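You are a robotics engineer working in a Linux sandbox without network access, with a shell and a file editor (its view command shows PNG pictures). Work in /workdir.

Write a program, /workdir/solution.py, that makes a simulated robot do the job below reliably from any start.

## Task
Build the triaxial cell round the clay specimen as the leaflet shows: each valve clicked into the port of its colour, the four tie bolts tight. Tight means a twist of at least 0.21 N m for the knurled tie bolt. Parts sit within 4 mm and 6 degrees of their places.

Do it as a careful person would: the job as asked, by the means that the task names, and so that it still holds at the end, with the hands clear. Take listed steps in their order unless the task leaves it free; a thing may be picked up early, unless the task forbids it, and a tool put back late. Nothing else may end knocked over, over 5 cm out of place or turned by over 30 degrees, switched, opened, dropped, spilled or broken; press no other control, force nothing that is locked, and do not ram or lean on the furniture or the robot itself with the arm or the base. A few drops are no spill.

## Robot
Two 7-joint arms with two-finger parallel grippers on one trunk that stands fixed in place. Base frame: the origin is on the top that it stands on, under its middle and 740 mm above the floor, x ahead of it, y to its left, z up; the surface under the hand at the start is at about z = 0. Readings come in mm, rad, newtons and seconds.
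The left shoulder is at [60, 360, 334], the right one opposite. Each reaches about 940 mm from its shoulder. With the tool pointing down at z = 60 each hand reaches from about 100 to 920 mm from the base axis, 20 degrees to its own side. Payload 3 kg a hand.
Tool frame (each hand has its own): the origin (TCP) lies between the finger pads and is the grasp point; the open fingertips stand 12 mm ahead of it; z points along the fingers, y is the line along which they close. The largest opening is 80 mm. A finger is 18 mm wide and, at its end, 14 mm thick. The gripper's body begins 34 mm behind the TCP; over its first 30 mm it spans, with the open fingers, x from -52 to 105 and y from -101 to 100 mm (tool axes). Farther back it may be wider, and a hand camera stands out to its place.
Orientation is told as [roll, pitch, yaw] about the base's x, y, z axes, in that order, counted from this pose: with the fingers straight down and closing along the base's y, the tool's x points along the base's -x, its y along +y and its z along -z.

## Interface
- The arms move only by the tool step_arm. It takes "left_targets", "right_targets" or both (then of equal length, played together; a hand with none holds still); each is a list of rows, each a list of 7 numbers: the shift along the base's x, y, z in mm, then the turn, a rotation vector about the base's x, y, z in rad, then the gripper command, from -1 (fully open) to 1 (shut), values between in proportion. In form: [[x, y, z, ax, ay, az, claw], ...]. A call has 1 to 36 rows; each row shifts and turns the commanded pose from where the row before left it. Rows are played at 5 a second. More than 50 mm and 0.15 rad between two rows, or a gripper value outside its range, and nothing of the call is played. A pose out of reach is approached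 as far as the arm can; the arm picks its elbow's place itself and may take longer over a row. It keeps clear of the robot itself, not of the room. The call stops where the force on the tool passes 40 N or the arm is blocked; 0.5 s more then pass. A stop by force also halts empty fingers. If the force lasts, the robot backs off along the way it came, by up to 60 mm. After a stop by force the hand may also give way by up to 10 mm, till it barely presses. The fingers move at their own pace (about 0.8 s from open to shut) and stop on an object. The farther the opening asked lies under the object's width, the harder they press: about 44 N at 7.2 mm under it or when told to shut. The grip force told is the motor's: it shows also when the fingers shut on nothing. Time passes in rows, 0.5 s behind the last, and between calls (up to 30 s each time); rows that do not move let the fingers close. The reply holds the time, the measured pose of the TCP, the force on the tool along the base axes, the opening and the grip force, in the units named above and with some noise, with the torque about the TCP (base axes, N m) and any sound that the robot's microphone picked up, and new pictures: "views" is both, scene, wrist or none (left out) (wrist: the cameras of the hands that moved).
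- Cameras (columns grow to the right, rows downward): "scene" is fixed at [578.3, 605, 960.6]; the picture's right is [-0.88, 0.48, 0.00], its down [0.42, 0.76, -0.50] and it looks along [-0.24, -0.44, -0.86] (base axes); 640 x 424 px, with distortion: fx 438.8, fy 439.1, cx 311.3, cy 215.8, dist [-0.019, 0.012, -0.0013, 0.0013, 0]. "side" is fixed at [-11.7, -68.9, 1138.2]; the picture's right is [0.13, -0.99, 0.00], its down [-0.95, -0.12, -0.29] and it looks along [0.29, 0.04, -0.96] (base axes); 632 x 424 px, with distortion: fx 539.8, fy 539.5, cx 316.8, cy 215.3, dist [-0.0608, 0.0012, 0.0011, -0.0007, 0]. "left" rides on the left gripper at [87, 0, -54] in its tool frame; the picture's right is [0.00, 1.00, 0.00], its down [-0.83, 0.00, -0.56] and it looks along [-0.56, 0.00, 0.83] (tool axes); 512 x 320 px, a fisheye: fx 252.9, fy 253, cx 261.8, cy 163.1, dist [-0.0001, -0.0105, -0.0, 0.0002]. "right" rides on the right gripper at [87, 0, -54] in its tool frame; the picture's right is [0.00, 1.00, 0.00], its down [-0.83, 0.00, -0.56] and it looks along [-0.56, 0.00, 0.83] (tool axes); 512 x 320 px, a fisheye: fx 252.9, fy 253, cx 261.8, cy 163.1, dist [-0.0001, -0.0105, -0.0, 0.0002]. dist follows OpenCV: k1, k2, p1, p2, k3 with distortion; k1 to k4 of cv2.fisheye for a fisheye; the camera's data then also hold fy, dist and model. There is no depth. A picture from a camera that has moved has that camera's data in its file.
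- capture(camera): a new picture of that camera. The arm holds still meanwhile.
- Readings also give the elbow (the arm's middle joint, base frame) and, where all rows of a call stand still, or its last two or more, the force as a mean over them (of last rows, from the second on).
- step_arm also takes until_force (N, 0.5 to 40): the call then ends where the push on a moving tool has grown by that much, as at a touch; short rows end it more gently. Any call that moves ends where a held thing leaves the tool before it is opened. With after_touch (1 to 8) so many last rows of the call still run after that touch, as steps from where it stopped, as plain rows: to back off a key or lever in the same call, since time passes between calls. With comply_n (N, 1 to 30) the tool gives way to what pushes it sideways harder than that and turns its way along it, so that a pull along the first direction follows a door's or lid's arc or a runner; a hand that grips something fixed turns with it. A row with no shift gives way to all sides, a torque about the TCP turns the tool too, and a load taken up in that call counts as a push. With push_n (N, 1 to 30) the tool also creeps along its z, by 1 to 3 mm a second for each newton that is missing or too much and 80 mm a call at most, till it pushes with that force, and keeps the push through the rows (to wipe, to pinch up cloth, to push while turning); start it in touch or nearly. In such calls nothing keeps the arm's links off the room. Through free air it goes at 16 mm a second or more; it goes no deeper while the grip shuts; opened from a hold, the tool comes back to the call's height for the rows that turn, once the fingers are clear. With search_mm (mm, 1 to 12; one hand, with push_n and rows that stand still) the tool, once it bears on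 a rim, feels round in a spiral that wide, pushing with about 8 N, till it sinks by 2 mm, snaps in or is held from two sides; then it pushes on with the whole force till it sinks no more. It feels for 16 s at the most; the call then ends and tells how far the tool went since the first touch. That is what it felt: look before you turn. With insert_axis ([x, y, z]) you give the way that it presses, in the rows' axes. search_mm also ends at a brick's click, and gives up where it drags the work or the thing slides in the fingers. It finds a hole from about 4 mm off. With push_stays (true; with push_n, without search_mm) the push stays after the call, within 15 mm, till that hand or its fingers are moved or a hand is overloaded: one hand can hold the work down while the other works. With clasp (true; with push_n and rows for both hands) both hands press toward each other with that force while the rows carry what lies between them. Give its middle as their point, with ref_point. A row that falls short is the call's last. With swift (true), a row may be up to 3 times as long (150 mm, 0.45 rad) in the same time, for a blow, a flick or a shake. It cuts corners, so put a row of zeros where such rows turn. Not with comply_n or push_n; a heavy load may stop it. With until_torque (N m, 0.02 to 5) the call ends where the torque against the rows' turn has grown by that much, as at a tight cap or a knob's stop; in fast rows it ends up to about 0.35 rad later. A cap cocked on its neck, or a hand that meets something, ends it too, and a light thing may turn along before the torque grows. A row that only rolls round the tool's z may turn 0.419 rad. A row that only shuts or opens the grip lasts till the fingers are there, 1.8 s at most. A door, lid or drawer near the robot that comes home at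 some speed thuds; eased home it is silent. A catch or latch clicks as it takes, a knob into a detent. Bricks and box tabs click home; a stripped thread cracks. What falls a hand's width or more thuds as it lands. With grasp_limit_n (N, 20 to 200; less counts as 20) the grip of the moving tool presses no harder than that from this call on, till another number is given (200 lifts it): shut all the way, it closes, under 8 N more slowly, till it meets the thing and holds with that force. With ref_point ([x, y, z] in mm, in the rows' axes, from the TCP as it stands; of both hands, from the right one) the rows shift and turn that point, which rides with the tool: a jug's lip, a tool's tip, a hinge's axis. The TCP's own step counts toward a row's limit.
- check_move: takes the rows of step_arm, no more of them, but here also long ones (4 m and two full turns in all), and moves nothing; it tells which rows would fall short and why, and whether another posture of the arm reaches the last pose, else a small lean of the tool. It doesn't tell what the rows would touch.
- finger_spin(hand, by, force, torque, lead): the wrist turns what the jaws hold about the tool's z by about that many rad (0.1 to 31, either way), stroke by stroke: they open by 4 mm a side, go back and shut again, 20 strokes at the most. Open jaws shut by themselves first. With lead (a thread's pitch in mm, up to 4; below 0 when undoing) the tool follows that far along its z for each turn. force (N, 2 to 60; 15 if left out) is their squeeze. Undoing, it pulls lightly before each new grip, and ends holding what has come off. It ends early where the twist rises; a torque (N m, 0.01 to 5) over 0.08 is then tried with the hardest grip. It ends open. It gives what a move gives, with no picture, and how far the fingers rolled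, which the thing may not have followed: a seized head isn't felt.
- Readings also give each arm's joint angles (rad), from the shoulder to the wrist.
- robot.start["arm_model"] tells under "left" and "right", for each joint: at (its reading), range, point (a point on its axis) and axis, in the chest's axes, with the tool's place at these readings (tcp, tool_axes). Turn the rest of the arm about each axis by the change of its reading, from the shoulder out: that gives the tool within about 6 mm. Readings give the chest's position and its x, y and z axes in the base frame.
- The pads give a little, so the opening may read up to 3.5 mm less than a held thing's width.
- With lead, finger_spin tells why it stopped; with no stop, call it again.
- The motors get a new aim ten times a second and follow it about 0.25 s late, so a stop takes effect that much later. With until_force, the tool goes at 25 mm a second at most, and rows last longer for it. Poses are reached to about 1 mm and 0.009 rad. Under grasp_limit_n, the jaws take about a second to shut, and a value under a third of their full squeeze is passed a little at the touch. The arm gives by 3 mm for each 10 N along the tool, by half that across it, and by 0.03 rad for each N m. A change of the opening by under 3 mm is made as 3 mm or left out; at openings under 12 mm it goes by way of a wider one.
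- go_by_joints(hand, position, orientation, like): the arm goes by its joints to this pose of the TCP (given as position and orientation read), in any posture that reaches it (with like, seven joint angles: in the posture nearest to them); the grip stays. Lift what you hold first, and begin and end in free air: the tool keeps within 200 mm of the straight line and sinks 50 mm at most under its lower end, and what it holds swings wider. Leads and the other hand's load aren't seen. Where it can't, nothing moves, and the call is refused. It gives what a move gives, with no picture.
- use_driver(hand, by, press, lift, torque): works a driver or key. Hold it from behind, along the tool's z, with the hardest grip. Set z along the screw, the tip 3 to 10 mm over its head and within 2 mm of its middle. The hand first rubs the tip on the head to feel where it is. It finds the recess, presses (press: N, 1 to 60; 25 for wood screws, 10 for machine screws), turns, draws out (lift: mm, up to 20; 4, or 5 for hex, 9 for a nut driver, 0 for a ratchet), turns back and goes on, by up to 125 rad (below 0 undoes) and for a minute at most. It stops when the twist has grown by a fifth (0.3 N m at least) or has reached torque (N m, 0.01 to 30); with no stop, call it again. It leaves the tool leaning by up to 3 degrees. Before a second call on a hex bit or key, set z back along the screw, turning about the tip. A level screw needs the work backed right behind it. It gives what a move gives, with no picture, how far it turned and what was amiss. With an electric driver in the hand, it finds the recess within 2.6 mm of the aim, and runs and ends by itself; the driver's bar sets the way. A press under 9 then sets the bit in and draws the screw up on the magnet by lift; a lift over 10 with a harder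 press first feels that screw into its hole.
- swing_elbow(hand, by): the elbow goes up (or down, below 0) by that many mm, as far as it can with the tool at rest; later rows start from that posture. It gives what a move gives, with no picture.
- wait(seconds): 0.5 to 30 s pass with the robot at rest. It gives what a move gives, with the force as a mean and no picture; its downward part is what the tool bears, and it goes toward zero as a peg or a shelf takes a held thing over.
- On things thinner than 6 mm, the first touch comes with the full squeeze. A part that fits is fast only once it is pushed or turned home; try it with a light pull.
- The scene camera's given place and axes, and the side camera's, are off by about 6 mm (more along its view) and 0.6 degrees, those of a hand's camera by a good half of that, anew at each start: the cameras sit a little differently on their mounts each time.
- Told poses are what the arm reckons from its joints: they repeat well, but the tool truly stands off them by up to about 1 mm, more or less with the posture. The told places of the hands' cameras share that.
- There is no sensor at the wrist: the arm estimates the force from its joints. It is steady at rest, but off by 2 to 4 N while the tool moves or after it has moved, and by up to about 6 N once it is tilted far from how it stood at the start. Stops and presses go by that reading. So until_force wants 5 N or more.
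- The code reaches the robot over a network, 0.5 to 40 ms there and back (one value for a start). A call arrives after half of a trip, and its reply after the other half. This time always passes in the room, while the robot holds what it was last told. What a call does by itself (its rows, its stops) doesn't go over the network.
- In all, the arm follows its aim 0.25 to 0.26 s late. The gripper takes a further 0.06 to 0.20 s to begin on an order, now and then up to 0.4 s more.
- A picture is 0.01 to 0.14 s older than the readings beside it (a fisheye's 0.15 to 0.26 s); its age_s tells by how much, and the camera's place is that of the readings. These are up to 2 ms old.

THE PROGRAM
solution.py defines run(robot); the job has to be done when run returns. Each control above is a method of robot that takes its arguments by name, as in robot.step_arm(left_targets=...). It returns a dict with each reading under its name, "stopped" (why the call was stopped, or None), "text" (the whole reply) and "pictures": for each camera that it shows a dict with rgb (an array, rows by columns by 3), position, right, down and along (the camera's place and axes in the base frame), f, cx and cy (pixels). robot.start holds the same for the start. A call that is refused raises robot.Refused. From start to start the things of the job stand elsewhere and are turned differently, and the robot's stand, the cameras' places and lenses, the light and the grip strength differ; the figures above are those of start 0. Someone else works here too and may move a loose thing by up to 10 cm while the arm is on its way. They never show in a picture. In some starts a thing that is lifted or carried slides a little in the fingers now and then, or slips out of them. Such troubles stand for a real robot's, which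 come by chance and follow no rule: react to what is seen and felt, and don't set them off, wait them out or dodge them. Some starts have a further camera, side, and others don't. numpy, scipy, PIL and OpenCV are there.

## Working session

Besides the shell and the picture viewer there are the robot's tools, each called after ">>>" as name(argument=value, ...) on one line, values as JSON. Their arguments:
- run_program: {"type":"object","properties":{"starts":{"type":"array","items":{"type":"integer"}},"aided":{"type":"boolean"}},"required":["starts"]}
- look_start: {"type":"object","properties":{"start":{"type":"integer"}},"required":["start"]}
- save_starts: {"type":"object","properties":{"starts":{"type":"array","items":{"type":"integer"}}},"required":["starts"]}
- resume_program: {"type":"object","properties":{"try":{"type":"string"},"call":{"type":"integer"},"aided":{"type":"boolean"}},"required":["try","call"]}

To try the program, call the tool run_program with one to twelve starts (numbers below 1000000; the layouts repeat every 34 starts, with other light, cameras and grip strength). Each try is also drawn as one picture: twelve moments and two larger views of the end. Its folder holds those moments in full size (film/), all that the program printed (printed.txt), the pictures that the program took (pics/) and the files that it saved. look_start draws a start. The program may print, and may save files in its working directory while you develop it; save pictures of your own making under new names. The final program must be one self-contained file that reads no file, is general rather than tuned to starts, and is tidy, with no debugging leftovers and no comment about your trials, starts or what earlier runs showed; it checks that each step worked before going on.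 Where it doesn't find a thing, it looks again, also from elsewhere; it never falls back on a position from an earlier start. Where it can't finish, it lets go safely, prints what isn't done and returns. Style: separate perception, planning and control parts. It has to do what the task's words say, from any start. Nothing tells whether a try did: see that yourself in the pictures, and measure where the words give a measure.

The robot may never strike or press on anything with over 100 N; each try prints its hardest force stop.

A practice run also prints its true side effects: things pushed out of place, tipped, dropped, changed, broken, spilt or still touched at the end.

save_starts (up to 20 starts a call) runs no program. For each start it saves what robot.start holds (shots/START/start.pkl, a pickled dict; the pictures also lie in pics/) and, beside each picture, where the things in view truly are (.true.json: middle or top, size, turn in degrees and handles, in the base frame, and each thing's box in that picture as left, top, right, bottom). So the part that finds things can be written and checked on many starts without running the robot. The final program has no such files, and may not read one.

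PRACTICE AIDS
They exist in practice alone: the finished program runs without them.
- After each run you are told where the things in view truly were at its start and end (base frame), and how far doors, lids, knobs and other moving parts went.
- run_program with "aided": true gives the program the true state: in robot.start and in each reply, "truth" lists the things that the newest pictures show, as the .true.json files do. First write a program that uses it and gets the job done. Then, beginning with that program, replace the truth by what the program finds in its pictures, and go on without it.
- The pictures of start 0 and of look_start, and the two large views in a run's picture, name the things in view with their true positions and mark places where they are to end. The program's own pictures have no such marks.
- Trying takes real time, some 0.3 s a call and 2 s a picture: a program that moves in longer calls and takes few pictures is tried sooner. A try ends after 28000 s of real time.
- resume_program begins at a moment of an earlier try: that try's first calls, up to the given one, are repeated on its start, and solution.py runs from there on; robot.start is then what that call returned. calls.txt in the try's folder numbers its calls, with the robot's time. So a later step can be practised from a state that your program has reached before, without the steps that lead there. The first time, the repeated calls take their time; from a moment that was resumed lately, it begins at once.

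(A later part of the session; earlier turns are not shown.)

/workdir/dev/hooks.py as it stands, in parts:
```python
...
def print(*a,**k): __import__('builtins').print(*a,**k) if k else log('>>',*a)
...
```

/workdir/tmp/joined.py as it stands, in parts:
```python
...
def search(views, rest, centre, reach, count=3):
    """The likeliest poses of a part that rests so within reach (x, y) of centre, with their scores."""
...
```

>>> run_program(starts=[21,23,27,22], aided=true)

```text
start 21: the program ran to its end; ended at 1874 s after 1365 calls; force stops 0; side effects: wj top plate is still touched; picture: runs/037_start21/film.png
truly, at the start (base frame, mm): cell base middle [318.0, 63.0, 22.0], turned 90.0 degrees; porous stone middle [270.0, 301.0, 20.0], turned -90.0 degrees; porous stone middle [269.0, 231.0, 20.0], turned -90.0 degrees; clay specimen middle [146.0, 229.0, 38.0], turned -159.0 degrees; specimen top cap middle [473.0, -81.0, 11.0], turned -128.0 degrees; seal ring middle [271.0, 396.0, 20.0], turned -90.0 degrees; clear chamber middle [385.0, 329.0, 70.0], turned -180.0 degrees; top plate middle [399.0, -202.0, 23.0], turned 91.0 degrees; loading piston middle [288.0, -389.0, 64.0], turned -75.0 degrees; piston anvil middle [189.0, 23.0, 11.0], turned -148.0 degrees; red valve middle [312.0, -209.0, 9.0], turned -16.0 degrees; blue valve middle [449.0, 63.0, 9.0], turned 73.0 degrees; green valve middle [289.0, -120.0, 9.0], turned -67.0 degrees; yellow valve middle [169.0, 155.0, 9.0], turned 161.0 degrees; knurled tie bolt middle [336.0, -376.0, 102.0], turned -75.0 degrees; knurled tie bolt middle [385.0, -362.0, 102.0], turned -75.0 degrees
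truly, at the end (base frame, mm): cell base middle [318.0, 63.0, 22.0], turned 90.0 degrees; porous stone middle [270.0, 301.0, 20.0], turned -90.0 degrees; porous stone middle [427.0, 199.0, 3.0], turned 178.0 degrees; clay specimen middle [90.0, 105.0, 38.0], turned -5.0 degrees; specimen top cap middle [458.0, -62.0, 11.0], turned -122.0 degrees; seal ring middle [129.0, 217.0, 3.0], turned 85.0 degrees; clear chamber middle [385.0, 329.0, 70.0], turned -180.0 degrees; top plate middle [399.0, -202.0, 97.0], turned 91.0 degrees; loading piston middle [400.0, -124.0, 6.0], turned 76.0 degrees; piston anvil middle [152.0, -18.0, 11.0], turned -142.0 degrees; red valve middle [312.0, -209.0, 9.0], turned -16.0 degrees; blue valve middle [449.0, 63.0, 9.0], turned 73.0 degrees; green valve middle [289.0, -120.0, 9.0], turned -67.0 degrees; yellow valve middle [169.0, 155.0, 9.0], turned 161.0 degrees; knurled tie bolt middle [336.0, -376.0, 102.0], turned -75.0 degrees; knurled tie bolt middle [385.0, -362.0, 102.0], turned -75.0 degrees

start 23: the program ran to its end; ended at 1367 s after 996 calls; force stops 0; side effects: wj seal is still touched; picture: runs/037_start23/film.png
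truly, at the start (base frame, mm): cell base middle [296.0, -16.0, 22.0], turned -87.0 degrees; porous stone middle [262.0, 259.0, 20.0], turned -88.0 degrees; porous stone middle [265.0, 189.0, 20.0], turned -88.0 degrees; clay specimen middle [396.0, 149.0, 38.0], turned 57.0 degrees; specimen top cap middle [432.0, -45.0, 11.0], turned 22.0 degrees; seal ring middle [259.0, 354.0, 20.0], turned -88.0 degrees; clear chamber middle [433.0, 308.0, 70.0], turned -168.0 degrees; top plate middle [316.0, -173.0, 23.0], turned -94.0 degrees; loading piston middle [299.0, -385.0, 64.0], turned -98.0 degrees; piston anvil middle [114.0, 52.0, 11.0], turned -13.0 degrees; red valve middle [167.0, -88.0, 9.0], turned -161.0 degrees; blue valve middle [300.0, -288.0, 9.0], turned -105.0 degrees; green valve middle [435.0, -261.0, 9.0], turned 4.0 degrees; yellow valve middle [452.0, -114.0, 9.0], turned 33.0 degrees; knurled tie bolt middle [348.0, -391.0, 102.0], turned -98.0 degrees; knurled tie bolt middle [398.0, -398.0, 102.0], turned -98.0 degrees
truly, at the end (base frame, mm):

start 27: the program ran to its end; ended at 1555 s after 1225 calls; force stops 0; side effects: wj chamber is still touched; picture: runs/037_start27/film.png
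truly, at the start (base frame, mm): cell base middle [379.0, 174.0, 22.0], turned -95.0 degrees; porous stone middle [251.0, 379.0, 20.0], turned -82.0 degrees; porous stone middle [260.0, 309.0, 20.0], turned -82.0 degrees; clay specimen middle [241.0, 223.0, 38.0], turned -92.0 degrees; specimen top cap middle [357.0, 432.0, 11.0], turned -103.0 degrees; seal ring middle [238.0, 473.0, 20.0], turned -82.0 degrees; clear chamber middle [595.0, 475.0, 70.0], turned -103.0 degrees; top plate middle [437.0, -12.0, 23.0], turned 15.0 degrees; loading piston middle [175.0, -199.0, 64.0], turned -111.0 degrees; piston anvil middle [471.0, -162.0, 11.0], turned -49.0 degrees; red valve middle [391.0, -114.0, 9.0], turned -125.0 degrees; blue valve middle [182.0, 134.0, 9.0], turned 170.0 degrees; green valve middle [315.0, -17.0, 9.0], turned -92.0 degrees; yellow valve middle [245.0, 47.0, 9.0], turned -73.0 degrees; knurled tie bolt middle [222.0, -217.0, 102.0], turned -111.0 degrees; knurled tie bolt middle [269.0, -235.0, 102.0], turned -111.0 degrees
truly, at the end (base frame, mm): cell base middle [379.0, 174.0, 22.0], turned -95.0 degrees; porous stone middle [251.0, 379.0, 20.0], turned -82.0 degrees; porous stone middle [361.0, 333.0, 3.0], turned -130.0 degrees; clay specimen middle [138.0, 215.0, 19.0], turned -84.0 degrees; specimen top cap middle [456.0, 357.0, 11.0], turned 171.0 degrees; seal ring middle [415.0, 457.0, 3.0], turned -175.0 degrees; clear chamber middle [597.0, 476.0, 145.0], turned -103.0 degrees; top plate middle [413.0, 4.0, 23.0], turned 45.0 degrees; loading piston middle [177.0, -57.0, 58.0], turned 101.0 degrees; piston anvil middle [448.0, -174.0, 11.0], turned -120.0 degrees; red valve middle [391.0, -114.0, 9.0], turned -125.0 degrees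; blue valve middle [182.0, 134.0, 9.0], turned 170.0 degrees; green valve middle [315.0, -17.0, 9.0], turned -92.0 degrees; yellow valve middle [245.0, 47.0, 9.0], turned -73.0 degrees; knurled tie bolt middle [222.0, -217.0, 102.0], turned -111.0 degrees; knurled tie bolt middle [269.0, -235.0, 102.0], turned -111.0 degrees

start 22: the program ran to its end; ended at 2255 s after 1742 calls; force stops 0; side effects: none; picture: runs/037_start22/film.png
truly, at the start (base frame, mm): cell base middle [317.0, 151.0, 22.0], turned -108.0 degrees; porous stone middle [226.0, 401.0, 20.0], turned -103.0 degrees; porous stone middle [210.0, 333.0, 20.0], turned -103.0 degrees; clay specimen middle [473.0, 234.0, 38.0], turned -139.0 degrees; specimen top cap middle [412.0, 322.0, 11.0], turned 68.0 degrees; seal ring middle [248.0, 493.0, 20.0], turned -103.0 degrees; clear chamber middle [552.0, 475.0, 70.0], turned 8.0 degrees; top plate middle [369.0, -52.0, 23.0], turned 179.0 degrees; loading piston middle [156.0, -220.0, 64.0], turned -105.0 degrees; piston anvil middle [153.0, 95.0, 11.0], turned -124.0 degrees; red valve middle [473.0, 133.0, 9.0], turned -19.0 degrees; blue valve middle [204.0, 4.0, 9.0], turned 164.0 degrees; green valve middle [462.0, 97.0, 9.0], turned 80.0 degrees; yellow valve middle [181.0, -108.0, 9.0], turned -9.0 degrees; knurled tie bolt middle [205.0, -233.0, 102.0], turned -105.0 degrees; knurled tie bolt middle [253.0, -246.0, 102.0], turned -105.0 degrees
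truly, at the end (base frame, mm): cell base middle [317.0, 151.0, 22.0], turned -108.0 degrees; porous stone middle [226.0, 401.0, 20.0], turned -103.0 degrees; porous stone middle [151.0, 203.0, 3.0], turned 75.0 degrees; clay specimen middle [355.0, 305.0, 19.0], turned 78.0 degrees; specimen top cap middle [362.0, 342.0, 11.0], turned 73.0 degrees; seal ring middle [381.0, 431.0, 3.0], turned 164.0 degrees; clear chamber middle [517.0, 355.0, 46.0], turned 177.0 degrees; top plate middle [386.0, -78.0, 23.0], turned 179.0 degrees; loading piston middle [156.0, -220.0, 64.0], turned -105.0 degrees; piston anvil middle [151.0, 55.0, 11.0], turned -136.0 degrees; red valve middle [473.0, 133.0, 9.0], turned -19.0 degrees; blue valve middle [204.0, 4.0, 9.0], turned 164.0 degrees; green valve middle [462.0, 97.0, 9.0], turned 80.0 degrees; yellow valve middle [181.0, -108.0, 9.0], turned -9.0 degrees; knurled tie bolt middle [205.0, -233.0, 102.0], turned -105.0 degrees; knurled tie bolt middle [253.0, -246.0, 102.0], turned -105.0 degrees
```

```bash
cd /workdir; for k in 21 23 27 22; do echo "-- $k"; grep -E "FAILED|>>|Error|\] real" runs/037_start$k/log.txt | sed 's/; the commanded.*//; s/>> Trouble: //' | cut -c1-120 | head -16; done
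```

```text
-- 21
[ 429.2] the hands have no room to pass the anvil.
[ 453.5] the hands have no room to pass the anvil.
[ 480.8] the hands have no room to pass the anvil.
[ 504.6] the hands have no room to pass the anvil.
[ 504.6] FAILED anvil the hands have no room to pass the anvil
[ 528.9] the hands have no room to pass the anvil.
[ 553.5] the hands have no room to pass the anvil.
[ 581.6] the hands have no room to pass the anvil.
[ 606.4] the hands have no room to pass the anvil.
[ 606.4] FAILED anvil the hands have no room to pass the anvil
[ 629.6] the hands have no room to pass the anvil.
[ 652.2] the hands have no room to pass the anvil.
[ 675.9] the hands have no room to pass the anvil.
[ 699.4] the hands have no room to pass the anvil.
[ 699.4] FAILED anvil the hands have no room to pass the anvil
[ 806.2] the hands have no room to pass the cap.
-- 23
[ 419.7] the jaws shut to 0 mm on the anvil.
[ 458.8] the hands have no room to pass the anvil.
[ 483.6] the hands have no room to pass the anvil.
[ 510.0] the hands have no room to pass the anvil.
[ 510.0] FAILED anvil the hands have no room to pass the anvil
[ 534.3] the hands have no room to pass the anvil.
[ 560.8] the hands have no room to pass the anvil.
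[ 585.0] the hands have no room to pass the anvil.
[ 609.9] the hands have no room to pass the anvil.
[ 609.9] FAILED anvil the hands have no room to pass the anvil
[ 743.5] the hands have no room to pass the cap.
[ 769.4] the hands have no room to pass the cap.
[ 797.1] the hands have no room to pass the cap.
[ 823.3] the hands have no room to pass the cap.
[ 823.3] FAILED cap the hands have no room to pass the cap
[ 849.1] the hands have no room to pass the cap.
-- 27
[ 308.8] the hands have no room to pass the anvil.
[ 333.4] the hands have no room to pass the anvil.
[ 358.8] the hands have no room to pass the anvil.
[ 383.7] the hands have no room to pass the anvil.
[ 383.7] FAILED anvil the hands have no room to pass the anvil
[ 407.9] the hands have no room to pass the anvil.
[ 435.2] the hands have no room to pass the anvil.
[ 459.3] the hands have no room to pass the anvil.
[ 485.9] the hands have no room to pass the anvil.
[ 485.9] FAILED anvil the hands have no room to pass the anvil
[ 509.6] the hands have no room to pass the anvil.
[ 533.5] the hands have no room to pass the anvil.
[ 557.1] the hands have no room to pass the anvil.
[ 582.2] the hands have no room to pass the anvil.
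[ 582.2] FAILED anvil the hands have no room to pass the anvil
[ 704.4] the hands have no room to pass the cap.
-- 22
[ 357.8] the left arm does not take the planned posture.
[ 474.5] the hands have no room to pass the anvil.
[ 500.8] the hands have no room to pass the anvil.
[ 524.4] the hands have no room to pass the anvil.
[ 524.4] FAILED anvil the hands have no room to pass the anvil
[ 547.3] the hands have no room to pass the anvil.
[ 571.5] the hands have no room to pass the anvil.
[ 598.0] the hands have no room to pass the anvil.
[ 623.9] the hands have no room to pass the anvil.
[ 623.9] FAILED anvil the hands have no room to pass the anvil
[ 647.5] the hands have no room to pass the anvil.
[ 671.6] the hands have no room to pass the anvil.
[ 695.9] the hands have no room to pass the anvil.
[ 719.7] the hands have no room to pass the anvil.
[ 719.7] FAILED anvil the hands have no room to pass the anvil
[ 843.7] the hands have no room to pass the cap.
```

```bash
cd /workdir; for k in 21 23 27 22; do echo "-- $k"; grep -E "DROPPED|find |TOOK" runs/037_start$k/log.txt | python3 -c "
import sys,re
o=[]
for l in sys.stdin:
    if 'DROPPED' in l: o.append('\n'+l.split('DROPPED')[1].strip()+':')
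    elif 'TOOK' in l: o.append('TOOK')
    elif o:
        m=re.search(r'err \[(.*)\] tilt ([\d.]+)/(\d+)',l); o.append(f'{max(abs(float(x)) for x in m[1].split()):.0f}mm,{float(m[2]):.0f}/{m[3]}' if m else 'None' if 'None' in l else '?')
print(' '.join(o))"; grep -E "FAILED|>>|Error" runs/037_start$k/log.txt | grep -v "pass the [ac]" | sed 's/; the commanded.*//; s/>> Trouble: //' | cut -c1-100 | awk '{k=$0; sub(/^\[[^]]*\]/,"",k); if(!(k in s)) print; s[k]=1}' | head -8; done
```

```text
-- 21
TOOK 
anvil: 1mm,180/0 1mm,180/0 0mm,180/0 0mm,180/0 TOOK 
cap: 1mm,180/0 1mm,180/0 0mm,180/0 0mm,180/0 TOOK 
specimen: 1mm,90/90 0mm,90/90 TOOK 
specimen: 1mm,0/180 1mm,0/180 TOOK 
stone 2: 1mm,0/0 TOOK 
stone 2: 1mm,0/0 TOOK TOOK 
ring: 1mm,0/0 TOOK 
piston: 2mm,90/90 6mm,90/90 TOOK 
piston: 188mm,90/90 71mm,90/90 TOOK
[ 988.9] the right arm was stopped on its way: stopped (right hand): the held thing left the tool
[1158.6] go_by_joints was refused: it found no way there; nothing moved.
[1206.0] the left arm does not take the planned posture.
[1206.0] FAILED specimen the left arm does not take the planned posture
[1529.0] FAILED ring the left hand has no room
[1866.1] FAILED plate the right hand has no room
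[1868.7] the right hand has no room.
-- 23
TOOK 
anvil: 2mm,180/90 0mm,90/90 TOOK 
anvil: 0mm,180/0 1mm,180/0 1mm,180/0 TOOK 
cap: ? ? TOOK 
specimen: ? ? TOOK 
specimen: ? ? TOOK 
stone 2: ? TOOK 
stone 2: ? TOOK
[ 419.7] the jaws shut to 0 mm on the anvil.
[1358.8] FAILED ring the right hand has no room
[1361.5] the right hand has no room.
-- 27
TOOK 
anvil: 1mm,180/180 0mm,180/180 TOOK 
cap: 0mm,180/0 0mm,180/0 TOOK 
specimen: 0mm,90/90 0mm,90/90 TOOK 
stone 2: 0mm,0/0 TOOK 
stone 2: 0mm,0/0 TOOK 
ring: 0mm,0/0 TOOK 
ring: 1mm,0/0 TOOK 
piston: 58mm,90/90 2mm,90/90 TOOK TOOK 
plate: 1mm,0/0 TOOK
[1066.8] no hand has room at the specimen.
[1074.2] FAILED specimen no hand has room at the specimen
[1457.7] FAILED piston the right arm does not take the planned posture
[1546.3] FAILED chamber the left hand has no room
[1549.5] the left hand has no room.
-- 22
TOOK 
anvil: 1mm,180/0 1mm,180/0 0mm,180/0 0mm,180/0 TOOK 
cap: ? ? TOOK 
specimen: 1mm,0/0 1mm,0/0 TOOK 
specimen: ? ? TOOK 
stone 2: ? TOOK 
stone 2: ? TOOK 
ring: ? TOOK 
ring: ? TOOK 
plate: ? TOOK 
chamber: None None None None None None None None None None
[ 357.8] the left arm does not take the planned posture.
[1356.1] go_by_joints was refused: it found no way there; nothing moved.
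[1682.8] no hand has room at the piston.
[1692.9] FAILED piston no hand has room at the piston
[1909.3] the chamber is not to be found.
[2035.8] FAILED chamber the chamber is not to be found
```

```bash
cd /workdir; wc -l src/*; cat build.sh; ls dev tmp | head -120
```

```text
    18 src/a_head.py
   145 src/b_geom.py
    55 src/c_parts.py
   171 src/d1_view.py
   165 src/d2_looks.py
   191 src/d3_find.py
    70 src/d4_stock.py
   169 src/e_kin.py
   282 src/f_plan.py
   284 src/g_moves.py
   211 src/h_ctrl.py
   391 src/j_job.py
   411 src/k_steps.py
  2563 total
#!/bin/bash
# usage: build.sh [extra files...]  (no arguments: the final file)
cd /workdir; cat src/*.py "$@" > solution.py; python3 -m py_compile solution.py && wc -l solution.py
dev:
__pycache__
arm.py
distr.py
edit.py
exp.py
exp2.py
f.sh
fitrim.py
geo.py
hooks.py
kin0.py
layouts.py
leaf.py
lib.py
meas1.py
meas2.py
meas3.py
meas4.py
meas5.py
mont.py
off.py
off2.py
offplan.py
sheet.py
sum.sh
t.py
t_a.py
t_anv.py
t_arm.py
t_body.py
t_body2.py
t_bolt.py
t_cal.py
t_close.py
t_col.py
t_fit.py
t_h2.py
t_h3.py
t_held.py
t_held2.py
t_ho.py
t_kin.py
t_l2.py
t_lay.py
t_lay2.py
t_leaf.py
t_legs.py
t_lying.py
t_mount.py
t_near.py
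t_near2.py
t_near3.py
t_near4.py
t_pinch.py
t_pts.py
t_search.py
t_seek.py
t_stock.py
t_v.py
t_x.py
t_y.py
truth.py

tmp:
S13.pkl
a.png
big.pkl
boltmean.pkl
drop.py
e.py
e1.py
e2.py
f_plan_prm.py
glides.py
joined.py
layouts.pkl
leaf.png
m_scene_0.jpg
m_scene_1.jpg
m_scene_2.jpg
m_scene_3.jpg
m_side_0.jpg
m_side_1.jpg
m_side_2.jpg
m_side_3.jpg
mem.log
probe.py
r.py
s1.jpg
sheet.jpg
slides.py
src_031
src_036
src_ctx5
survey.py
x.py
y.py
```

```bash
cd /workdir; cat src/a_head.py src/b_geom.py src/c_parts.py
```

```text
"""Build the triaxial cell round the clay specimen, in the leaflet's order.

The file has five parts: the parts' dimensions and plain geometry, perception,
planning, control, and the job itself.  Lengths are in mm, angles in rad.
"""
import copy
import itertools
from collections import namedtuple
from contextlib import contextmanager

import cv2
import numpy as np
from scipy import ndimage
from scipy.optimize import least_squares
from scipy.sparse.csgraph import dijkstra
from scipy.spatial.distance import cdist
from scipy.spatial.transform import Rotation

# ============================================================================
# Geometry
# ============================================================================

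EX, EY, EZ = np.eye(3)
TOOL_DOWN = np.diag([-1.0, 1.0, -1.0])


def vec(*values):
    return np.hstack(values).astype(float)


def unit(v):
    return v / np.maximum(np.linalg.norm(v, axis=-1, keepdims=True), 1e-12)


def dot(a, b):
    return np.sum(a * b, axis=-1)


def norm(v):
    return np.linalg.norm(v, axis=-1)


def wrap(angle, period=2 * np.pi):
    return (angle + period / 2) % period - period / 2


def turn(rotvec):
    return Rotation.from_rotvec(np.asarray(rotvec, float)).as_matrix()


def rotvec_of(matrix):
    return Rotation.from_matrix(matrix).as_rotvec()


def heading(angle):
    return np.stack([np.cos(angle), np.sin(angle), np.zeros_like(angle)], -1)


def bearing(v):
    return np.arctan2(v[..., 1], v[..., 0])


def across(axis):
    """Two unit vectors square to an axis and to each other."""
    first = unit(np.cross(EY if abs(axis[1]) < 0.9 else EX, axis))
    return first, np.cross(axis, first)


def angle_between(a, b):
    return np.arctan2(norm(np.cross(a, b)), dot(a, b))


def turn_onto(a, b):
    """The smallest rotation that takes direction a to direction b."""
    return turn(unit(np.cross(a, b)) * angle_between(a, b))


class Pose:
    """A rigid motion: position p and rotation matrix R."""

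    def __init__(self, p=(0, 0, 0), R=np.eye(3)):
        self.p, self.R = np.array(p, float), np.array(R, float)

    @staticmethod
    def flat(p, yaw=0.0):
        return Pose(p, turn(EZ * yaw))

    @staticmethod
    def tool(p, yaw=0.0, tilt=0.0):
        """Fingers down; yaw is where the hand's camera faces, and tilt lifts that camera."""
        return Pose(p, turn(EZ * yaw) @ turn(EY * tilt) @ TOOL_DOWN)

    def __mul__(self, other):
        return Pose(self(other.p), self.R @ other.R)

    def __call__(self, points):
        return np.asarray(points, float) @ self.R.T + self.p

    def inverse(self):
        return Pose(-self.R.T @ self.p, self.R.T)

    def shifted(self, by):
        return Pose(self.p + by, self.R)

    def nudged(self, twist):
        """Shifted by twist[:3] and turned about its origin by twist[3:], in outer axes."""
        return Pose(self.p + twist[:3], turn(twist[3:]) @ self.R)

    def twist_to(self, other):
        return vec(other.p - self.p, rotvec_of(other.R @ self.R.T))

    @property
    def axis(self):
        return self.R[:, 2]

    @property
    def yaw(self):
        return bearing(self.R[:, 0])


def circle(radius, z=0.0, count=12):
    return radius * heading(np.linspace(0, 2 * np.pi, count, endpoint=False)) + z * EZ


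class Solid(namedtuple("Solid", "pose half rounding")):
    """A box whose outline is grown by a rounding radius: a block or a cylinder."""

    @staticmethod
    def block(x, y, z):
        low, high = np.array([x, y, z], float).T
        return Solid(Pose((low + high) / 2), (high - low) / 2, 0.0)

    @staticmethod
    def cylinder(radius, bottom, top):
        return Solid(Pose([0, 0, (bottom + top) / 2]), vec(0, 0, (top - bottom) / 2), radius)

    def at(self, pose):
        return self._replace(pose=pose * self.pose)

    def distance(self, points):
        d = np.abs((points - self.pose.p) @ self.pose.R) - self.half
        x, y, z = d[..., 0], d[..., 1], d[..., 2]
        flat = np.hypot(np.maximum(x, 0), np.maximum(y, 0)) + np.minimum(np.maximum(x, y), 0) - self.rounding
        return np.hypot(np.maximum(flat, 0), np.maximum(z, 0)) + np.minimum(np.maximum(flat, z), 0)

    def first_hit(self, eye, rays, grown=0.0):
        """How many times each ray goes from the eye to the solid, grown by that much."""
        start = (eye - self.pose.p) @ self.pose.R
        rays = rays @ self.pose.R + 1e-9
        half = self.half + self.rounding * vec(1, 1, 0) + grown
        enters, leaves = 0.0, np.inf
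        for k in range(3):
            middle, spread = -start[k] / rays[..., k], np.abs(half[k] / rays[..., k])
            enters, leaves = np.maximum(enters, middle - spread), np.minimum(leaves, middle + spread)
        if self.rounding:
            flat = rays[..., 0] ** 2 + rays[..., 1] ** 2
            middle = -rays[..., :2] @ start[:2] / flat
            spread = middle ** 2 - (start[:2] @ start[:2] - half[0] ** 2) / flat
            spread = np.sign(spread) * np.sqrt(np.abs(spread))
            enters, leaves = np.maximum(enters, middle - spread), np.minimum(leaves, middle + spread)
        return np.where(enters < leaves, enters, np.inf)


# ============================================================================
# The parts.  Each has its origin in the middle of its underside and z upward.
# ============================================================================

COLOURS = ("red", "blue", "green", "yellow")
VALVES = [f"valve {colour}" for colour in COLOURS]
BOLTS = [f"bolt {number}" for number in (1, 2, 3, 4)]
DECK = 22.0
SPIGOT_TOP = 33.0
PEDESTAL_TOP = 44.0
PORTS = np.array([[x, -92.0, DECK] for x in (-57, -19, 19, 57)])
BOLT_HOLES = np.array([[x, y, 0.0] for x, y in ((-44, -44), (44, 44), (44, -44), (-44, 44))])
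PLATE_FACE = 18.0
RACK_HOLES = np.array([[x, 0.0, 0.0] for x in (-100, -50, 0, 50, 100)])
LEAFLET_FACE = Pose(R=turn(-EY * 0.96))

# Round parts as (radius, bottom, top) sections.
TURNED = {
    "valve": [(4, 0, 12), (8, 12, 32), (10, 32, 47)],
    "ring": [(46.5, 0, 5)],
    "stone": [(19, 0, 6.4)],
    "specimen": [(19, 0, 76)],
    "cap": [(19, 0, 21)],
    "chamber": [(46, 0, 140)],
    "bolt": [(4, 0, 167), (14, 167, 191)],
    "piston": [(6, 0, 115)],
    "anvil": [(13, 0, 22)],
}
SHAPES = {kind: [Solid.cylinder(*s) for s in sections] for kind, sections in TURNED.items()}
SHAPES.update({
    "base": [Solid.block((-75, 75), (-112, 64), (0, DECK)), Solid.cylinder(39, 0, SPIGOT_TOP),
             Solid.cylinder(19, 0, PEDESTAL_TOP)],
    "plate": [Solid.block((-57, 57), (-57, 57), (0, PLATE_FACE)), Solid.cylinder(16, 0, 46)],
    "tray": [Solid.block((-125, 125), (-50, 50), (0, 8))],
    "valve stand": [Solid.block((-90, 90), (-22, 22), (0, 22))],
    "bolt rack": [Solid.block((-125, 125), (-30, 30), (0, 50))],
    "unseen": [Solid.block((150, 900), (-800, 800), (0, 270))],
    "leaflet": [Solid.block((0, 310), (-212, 212), (-250, 0)).at(LEAFLET_FACE)],
})


def kind_of(name):
    """'valve red' is a valve and 'stone 2' a stone."""
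    return name if name in SHAPES else name.split()[0]


def opaque(name):
    """The solids of a part that hide what is behind them."""
    return [] if name in ("ring", "chamber") else SHAPES[kind_of(name)]


def solids_of(things, without=()):
    return [s.at(pose) for name, pose in things.items() if name not in without for s in SHAPES[kind_of(name)]]
```

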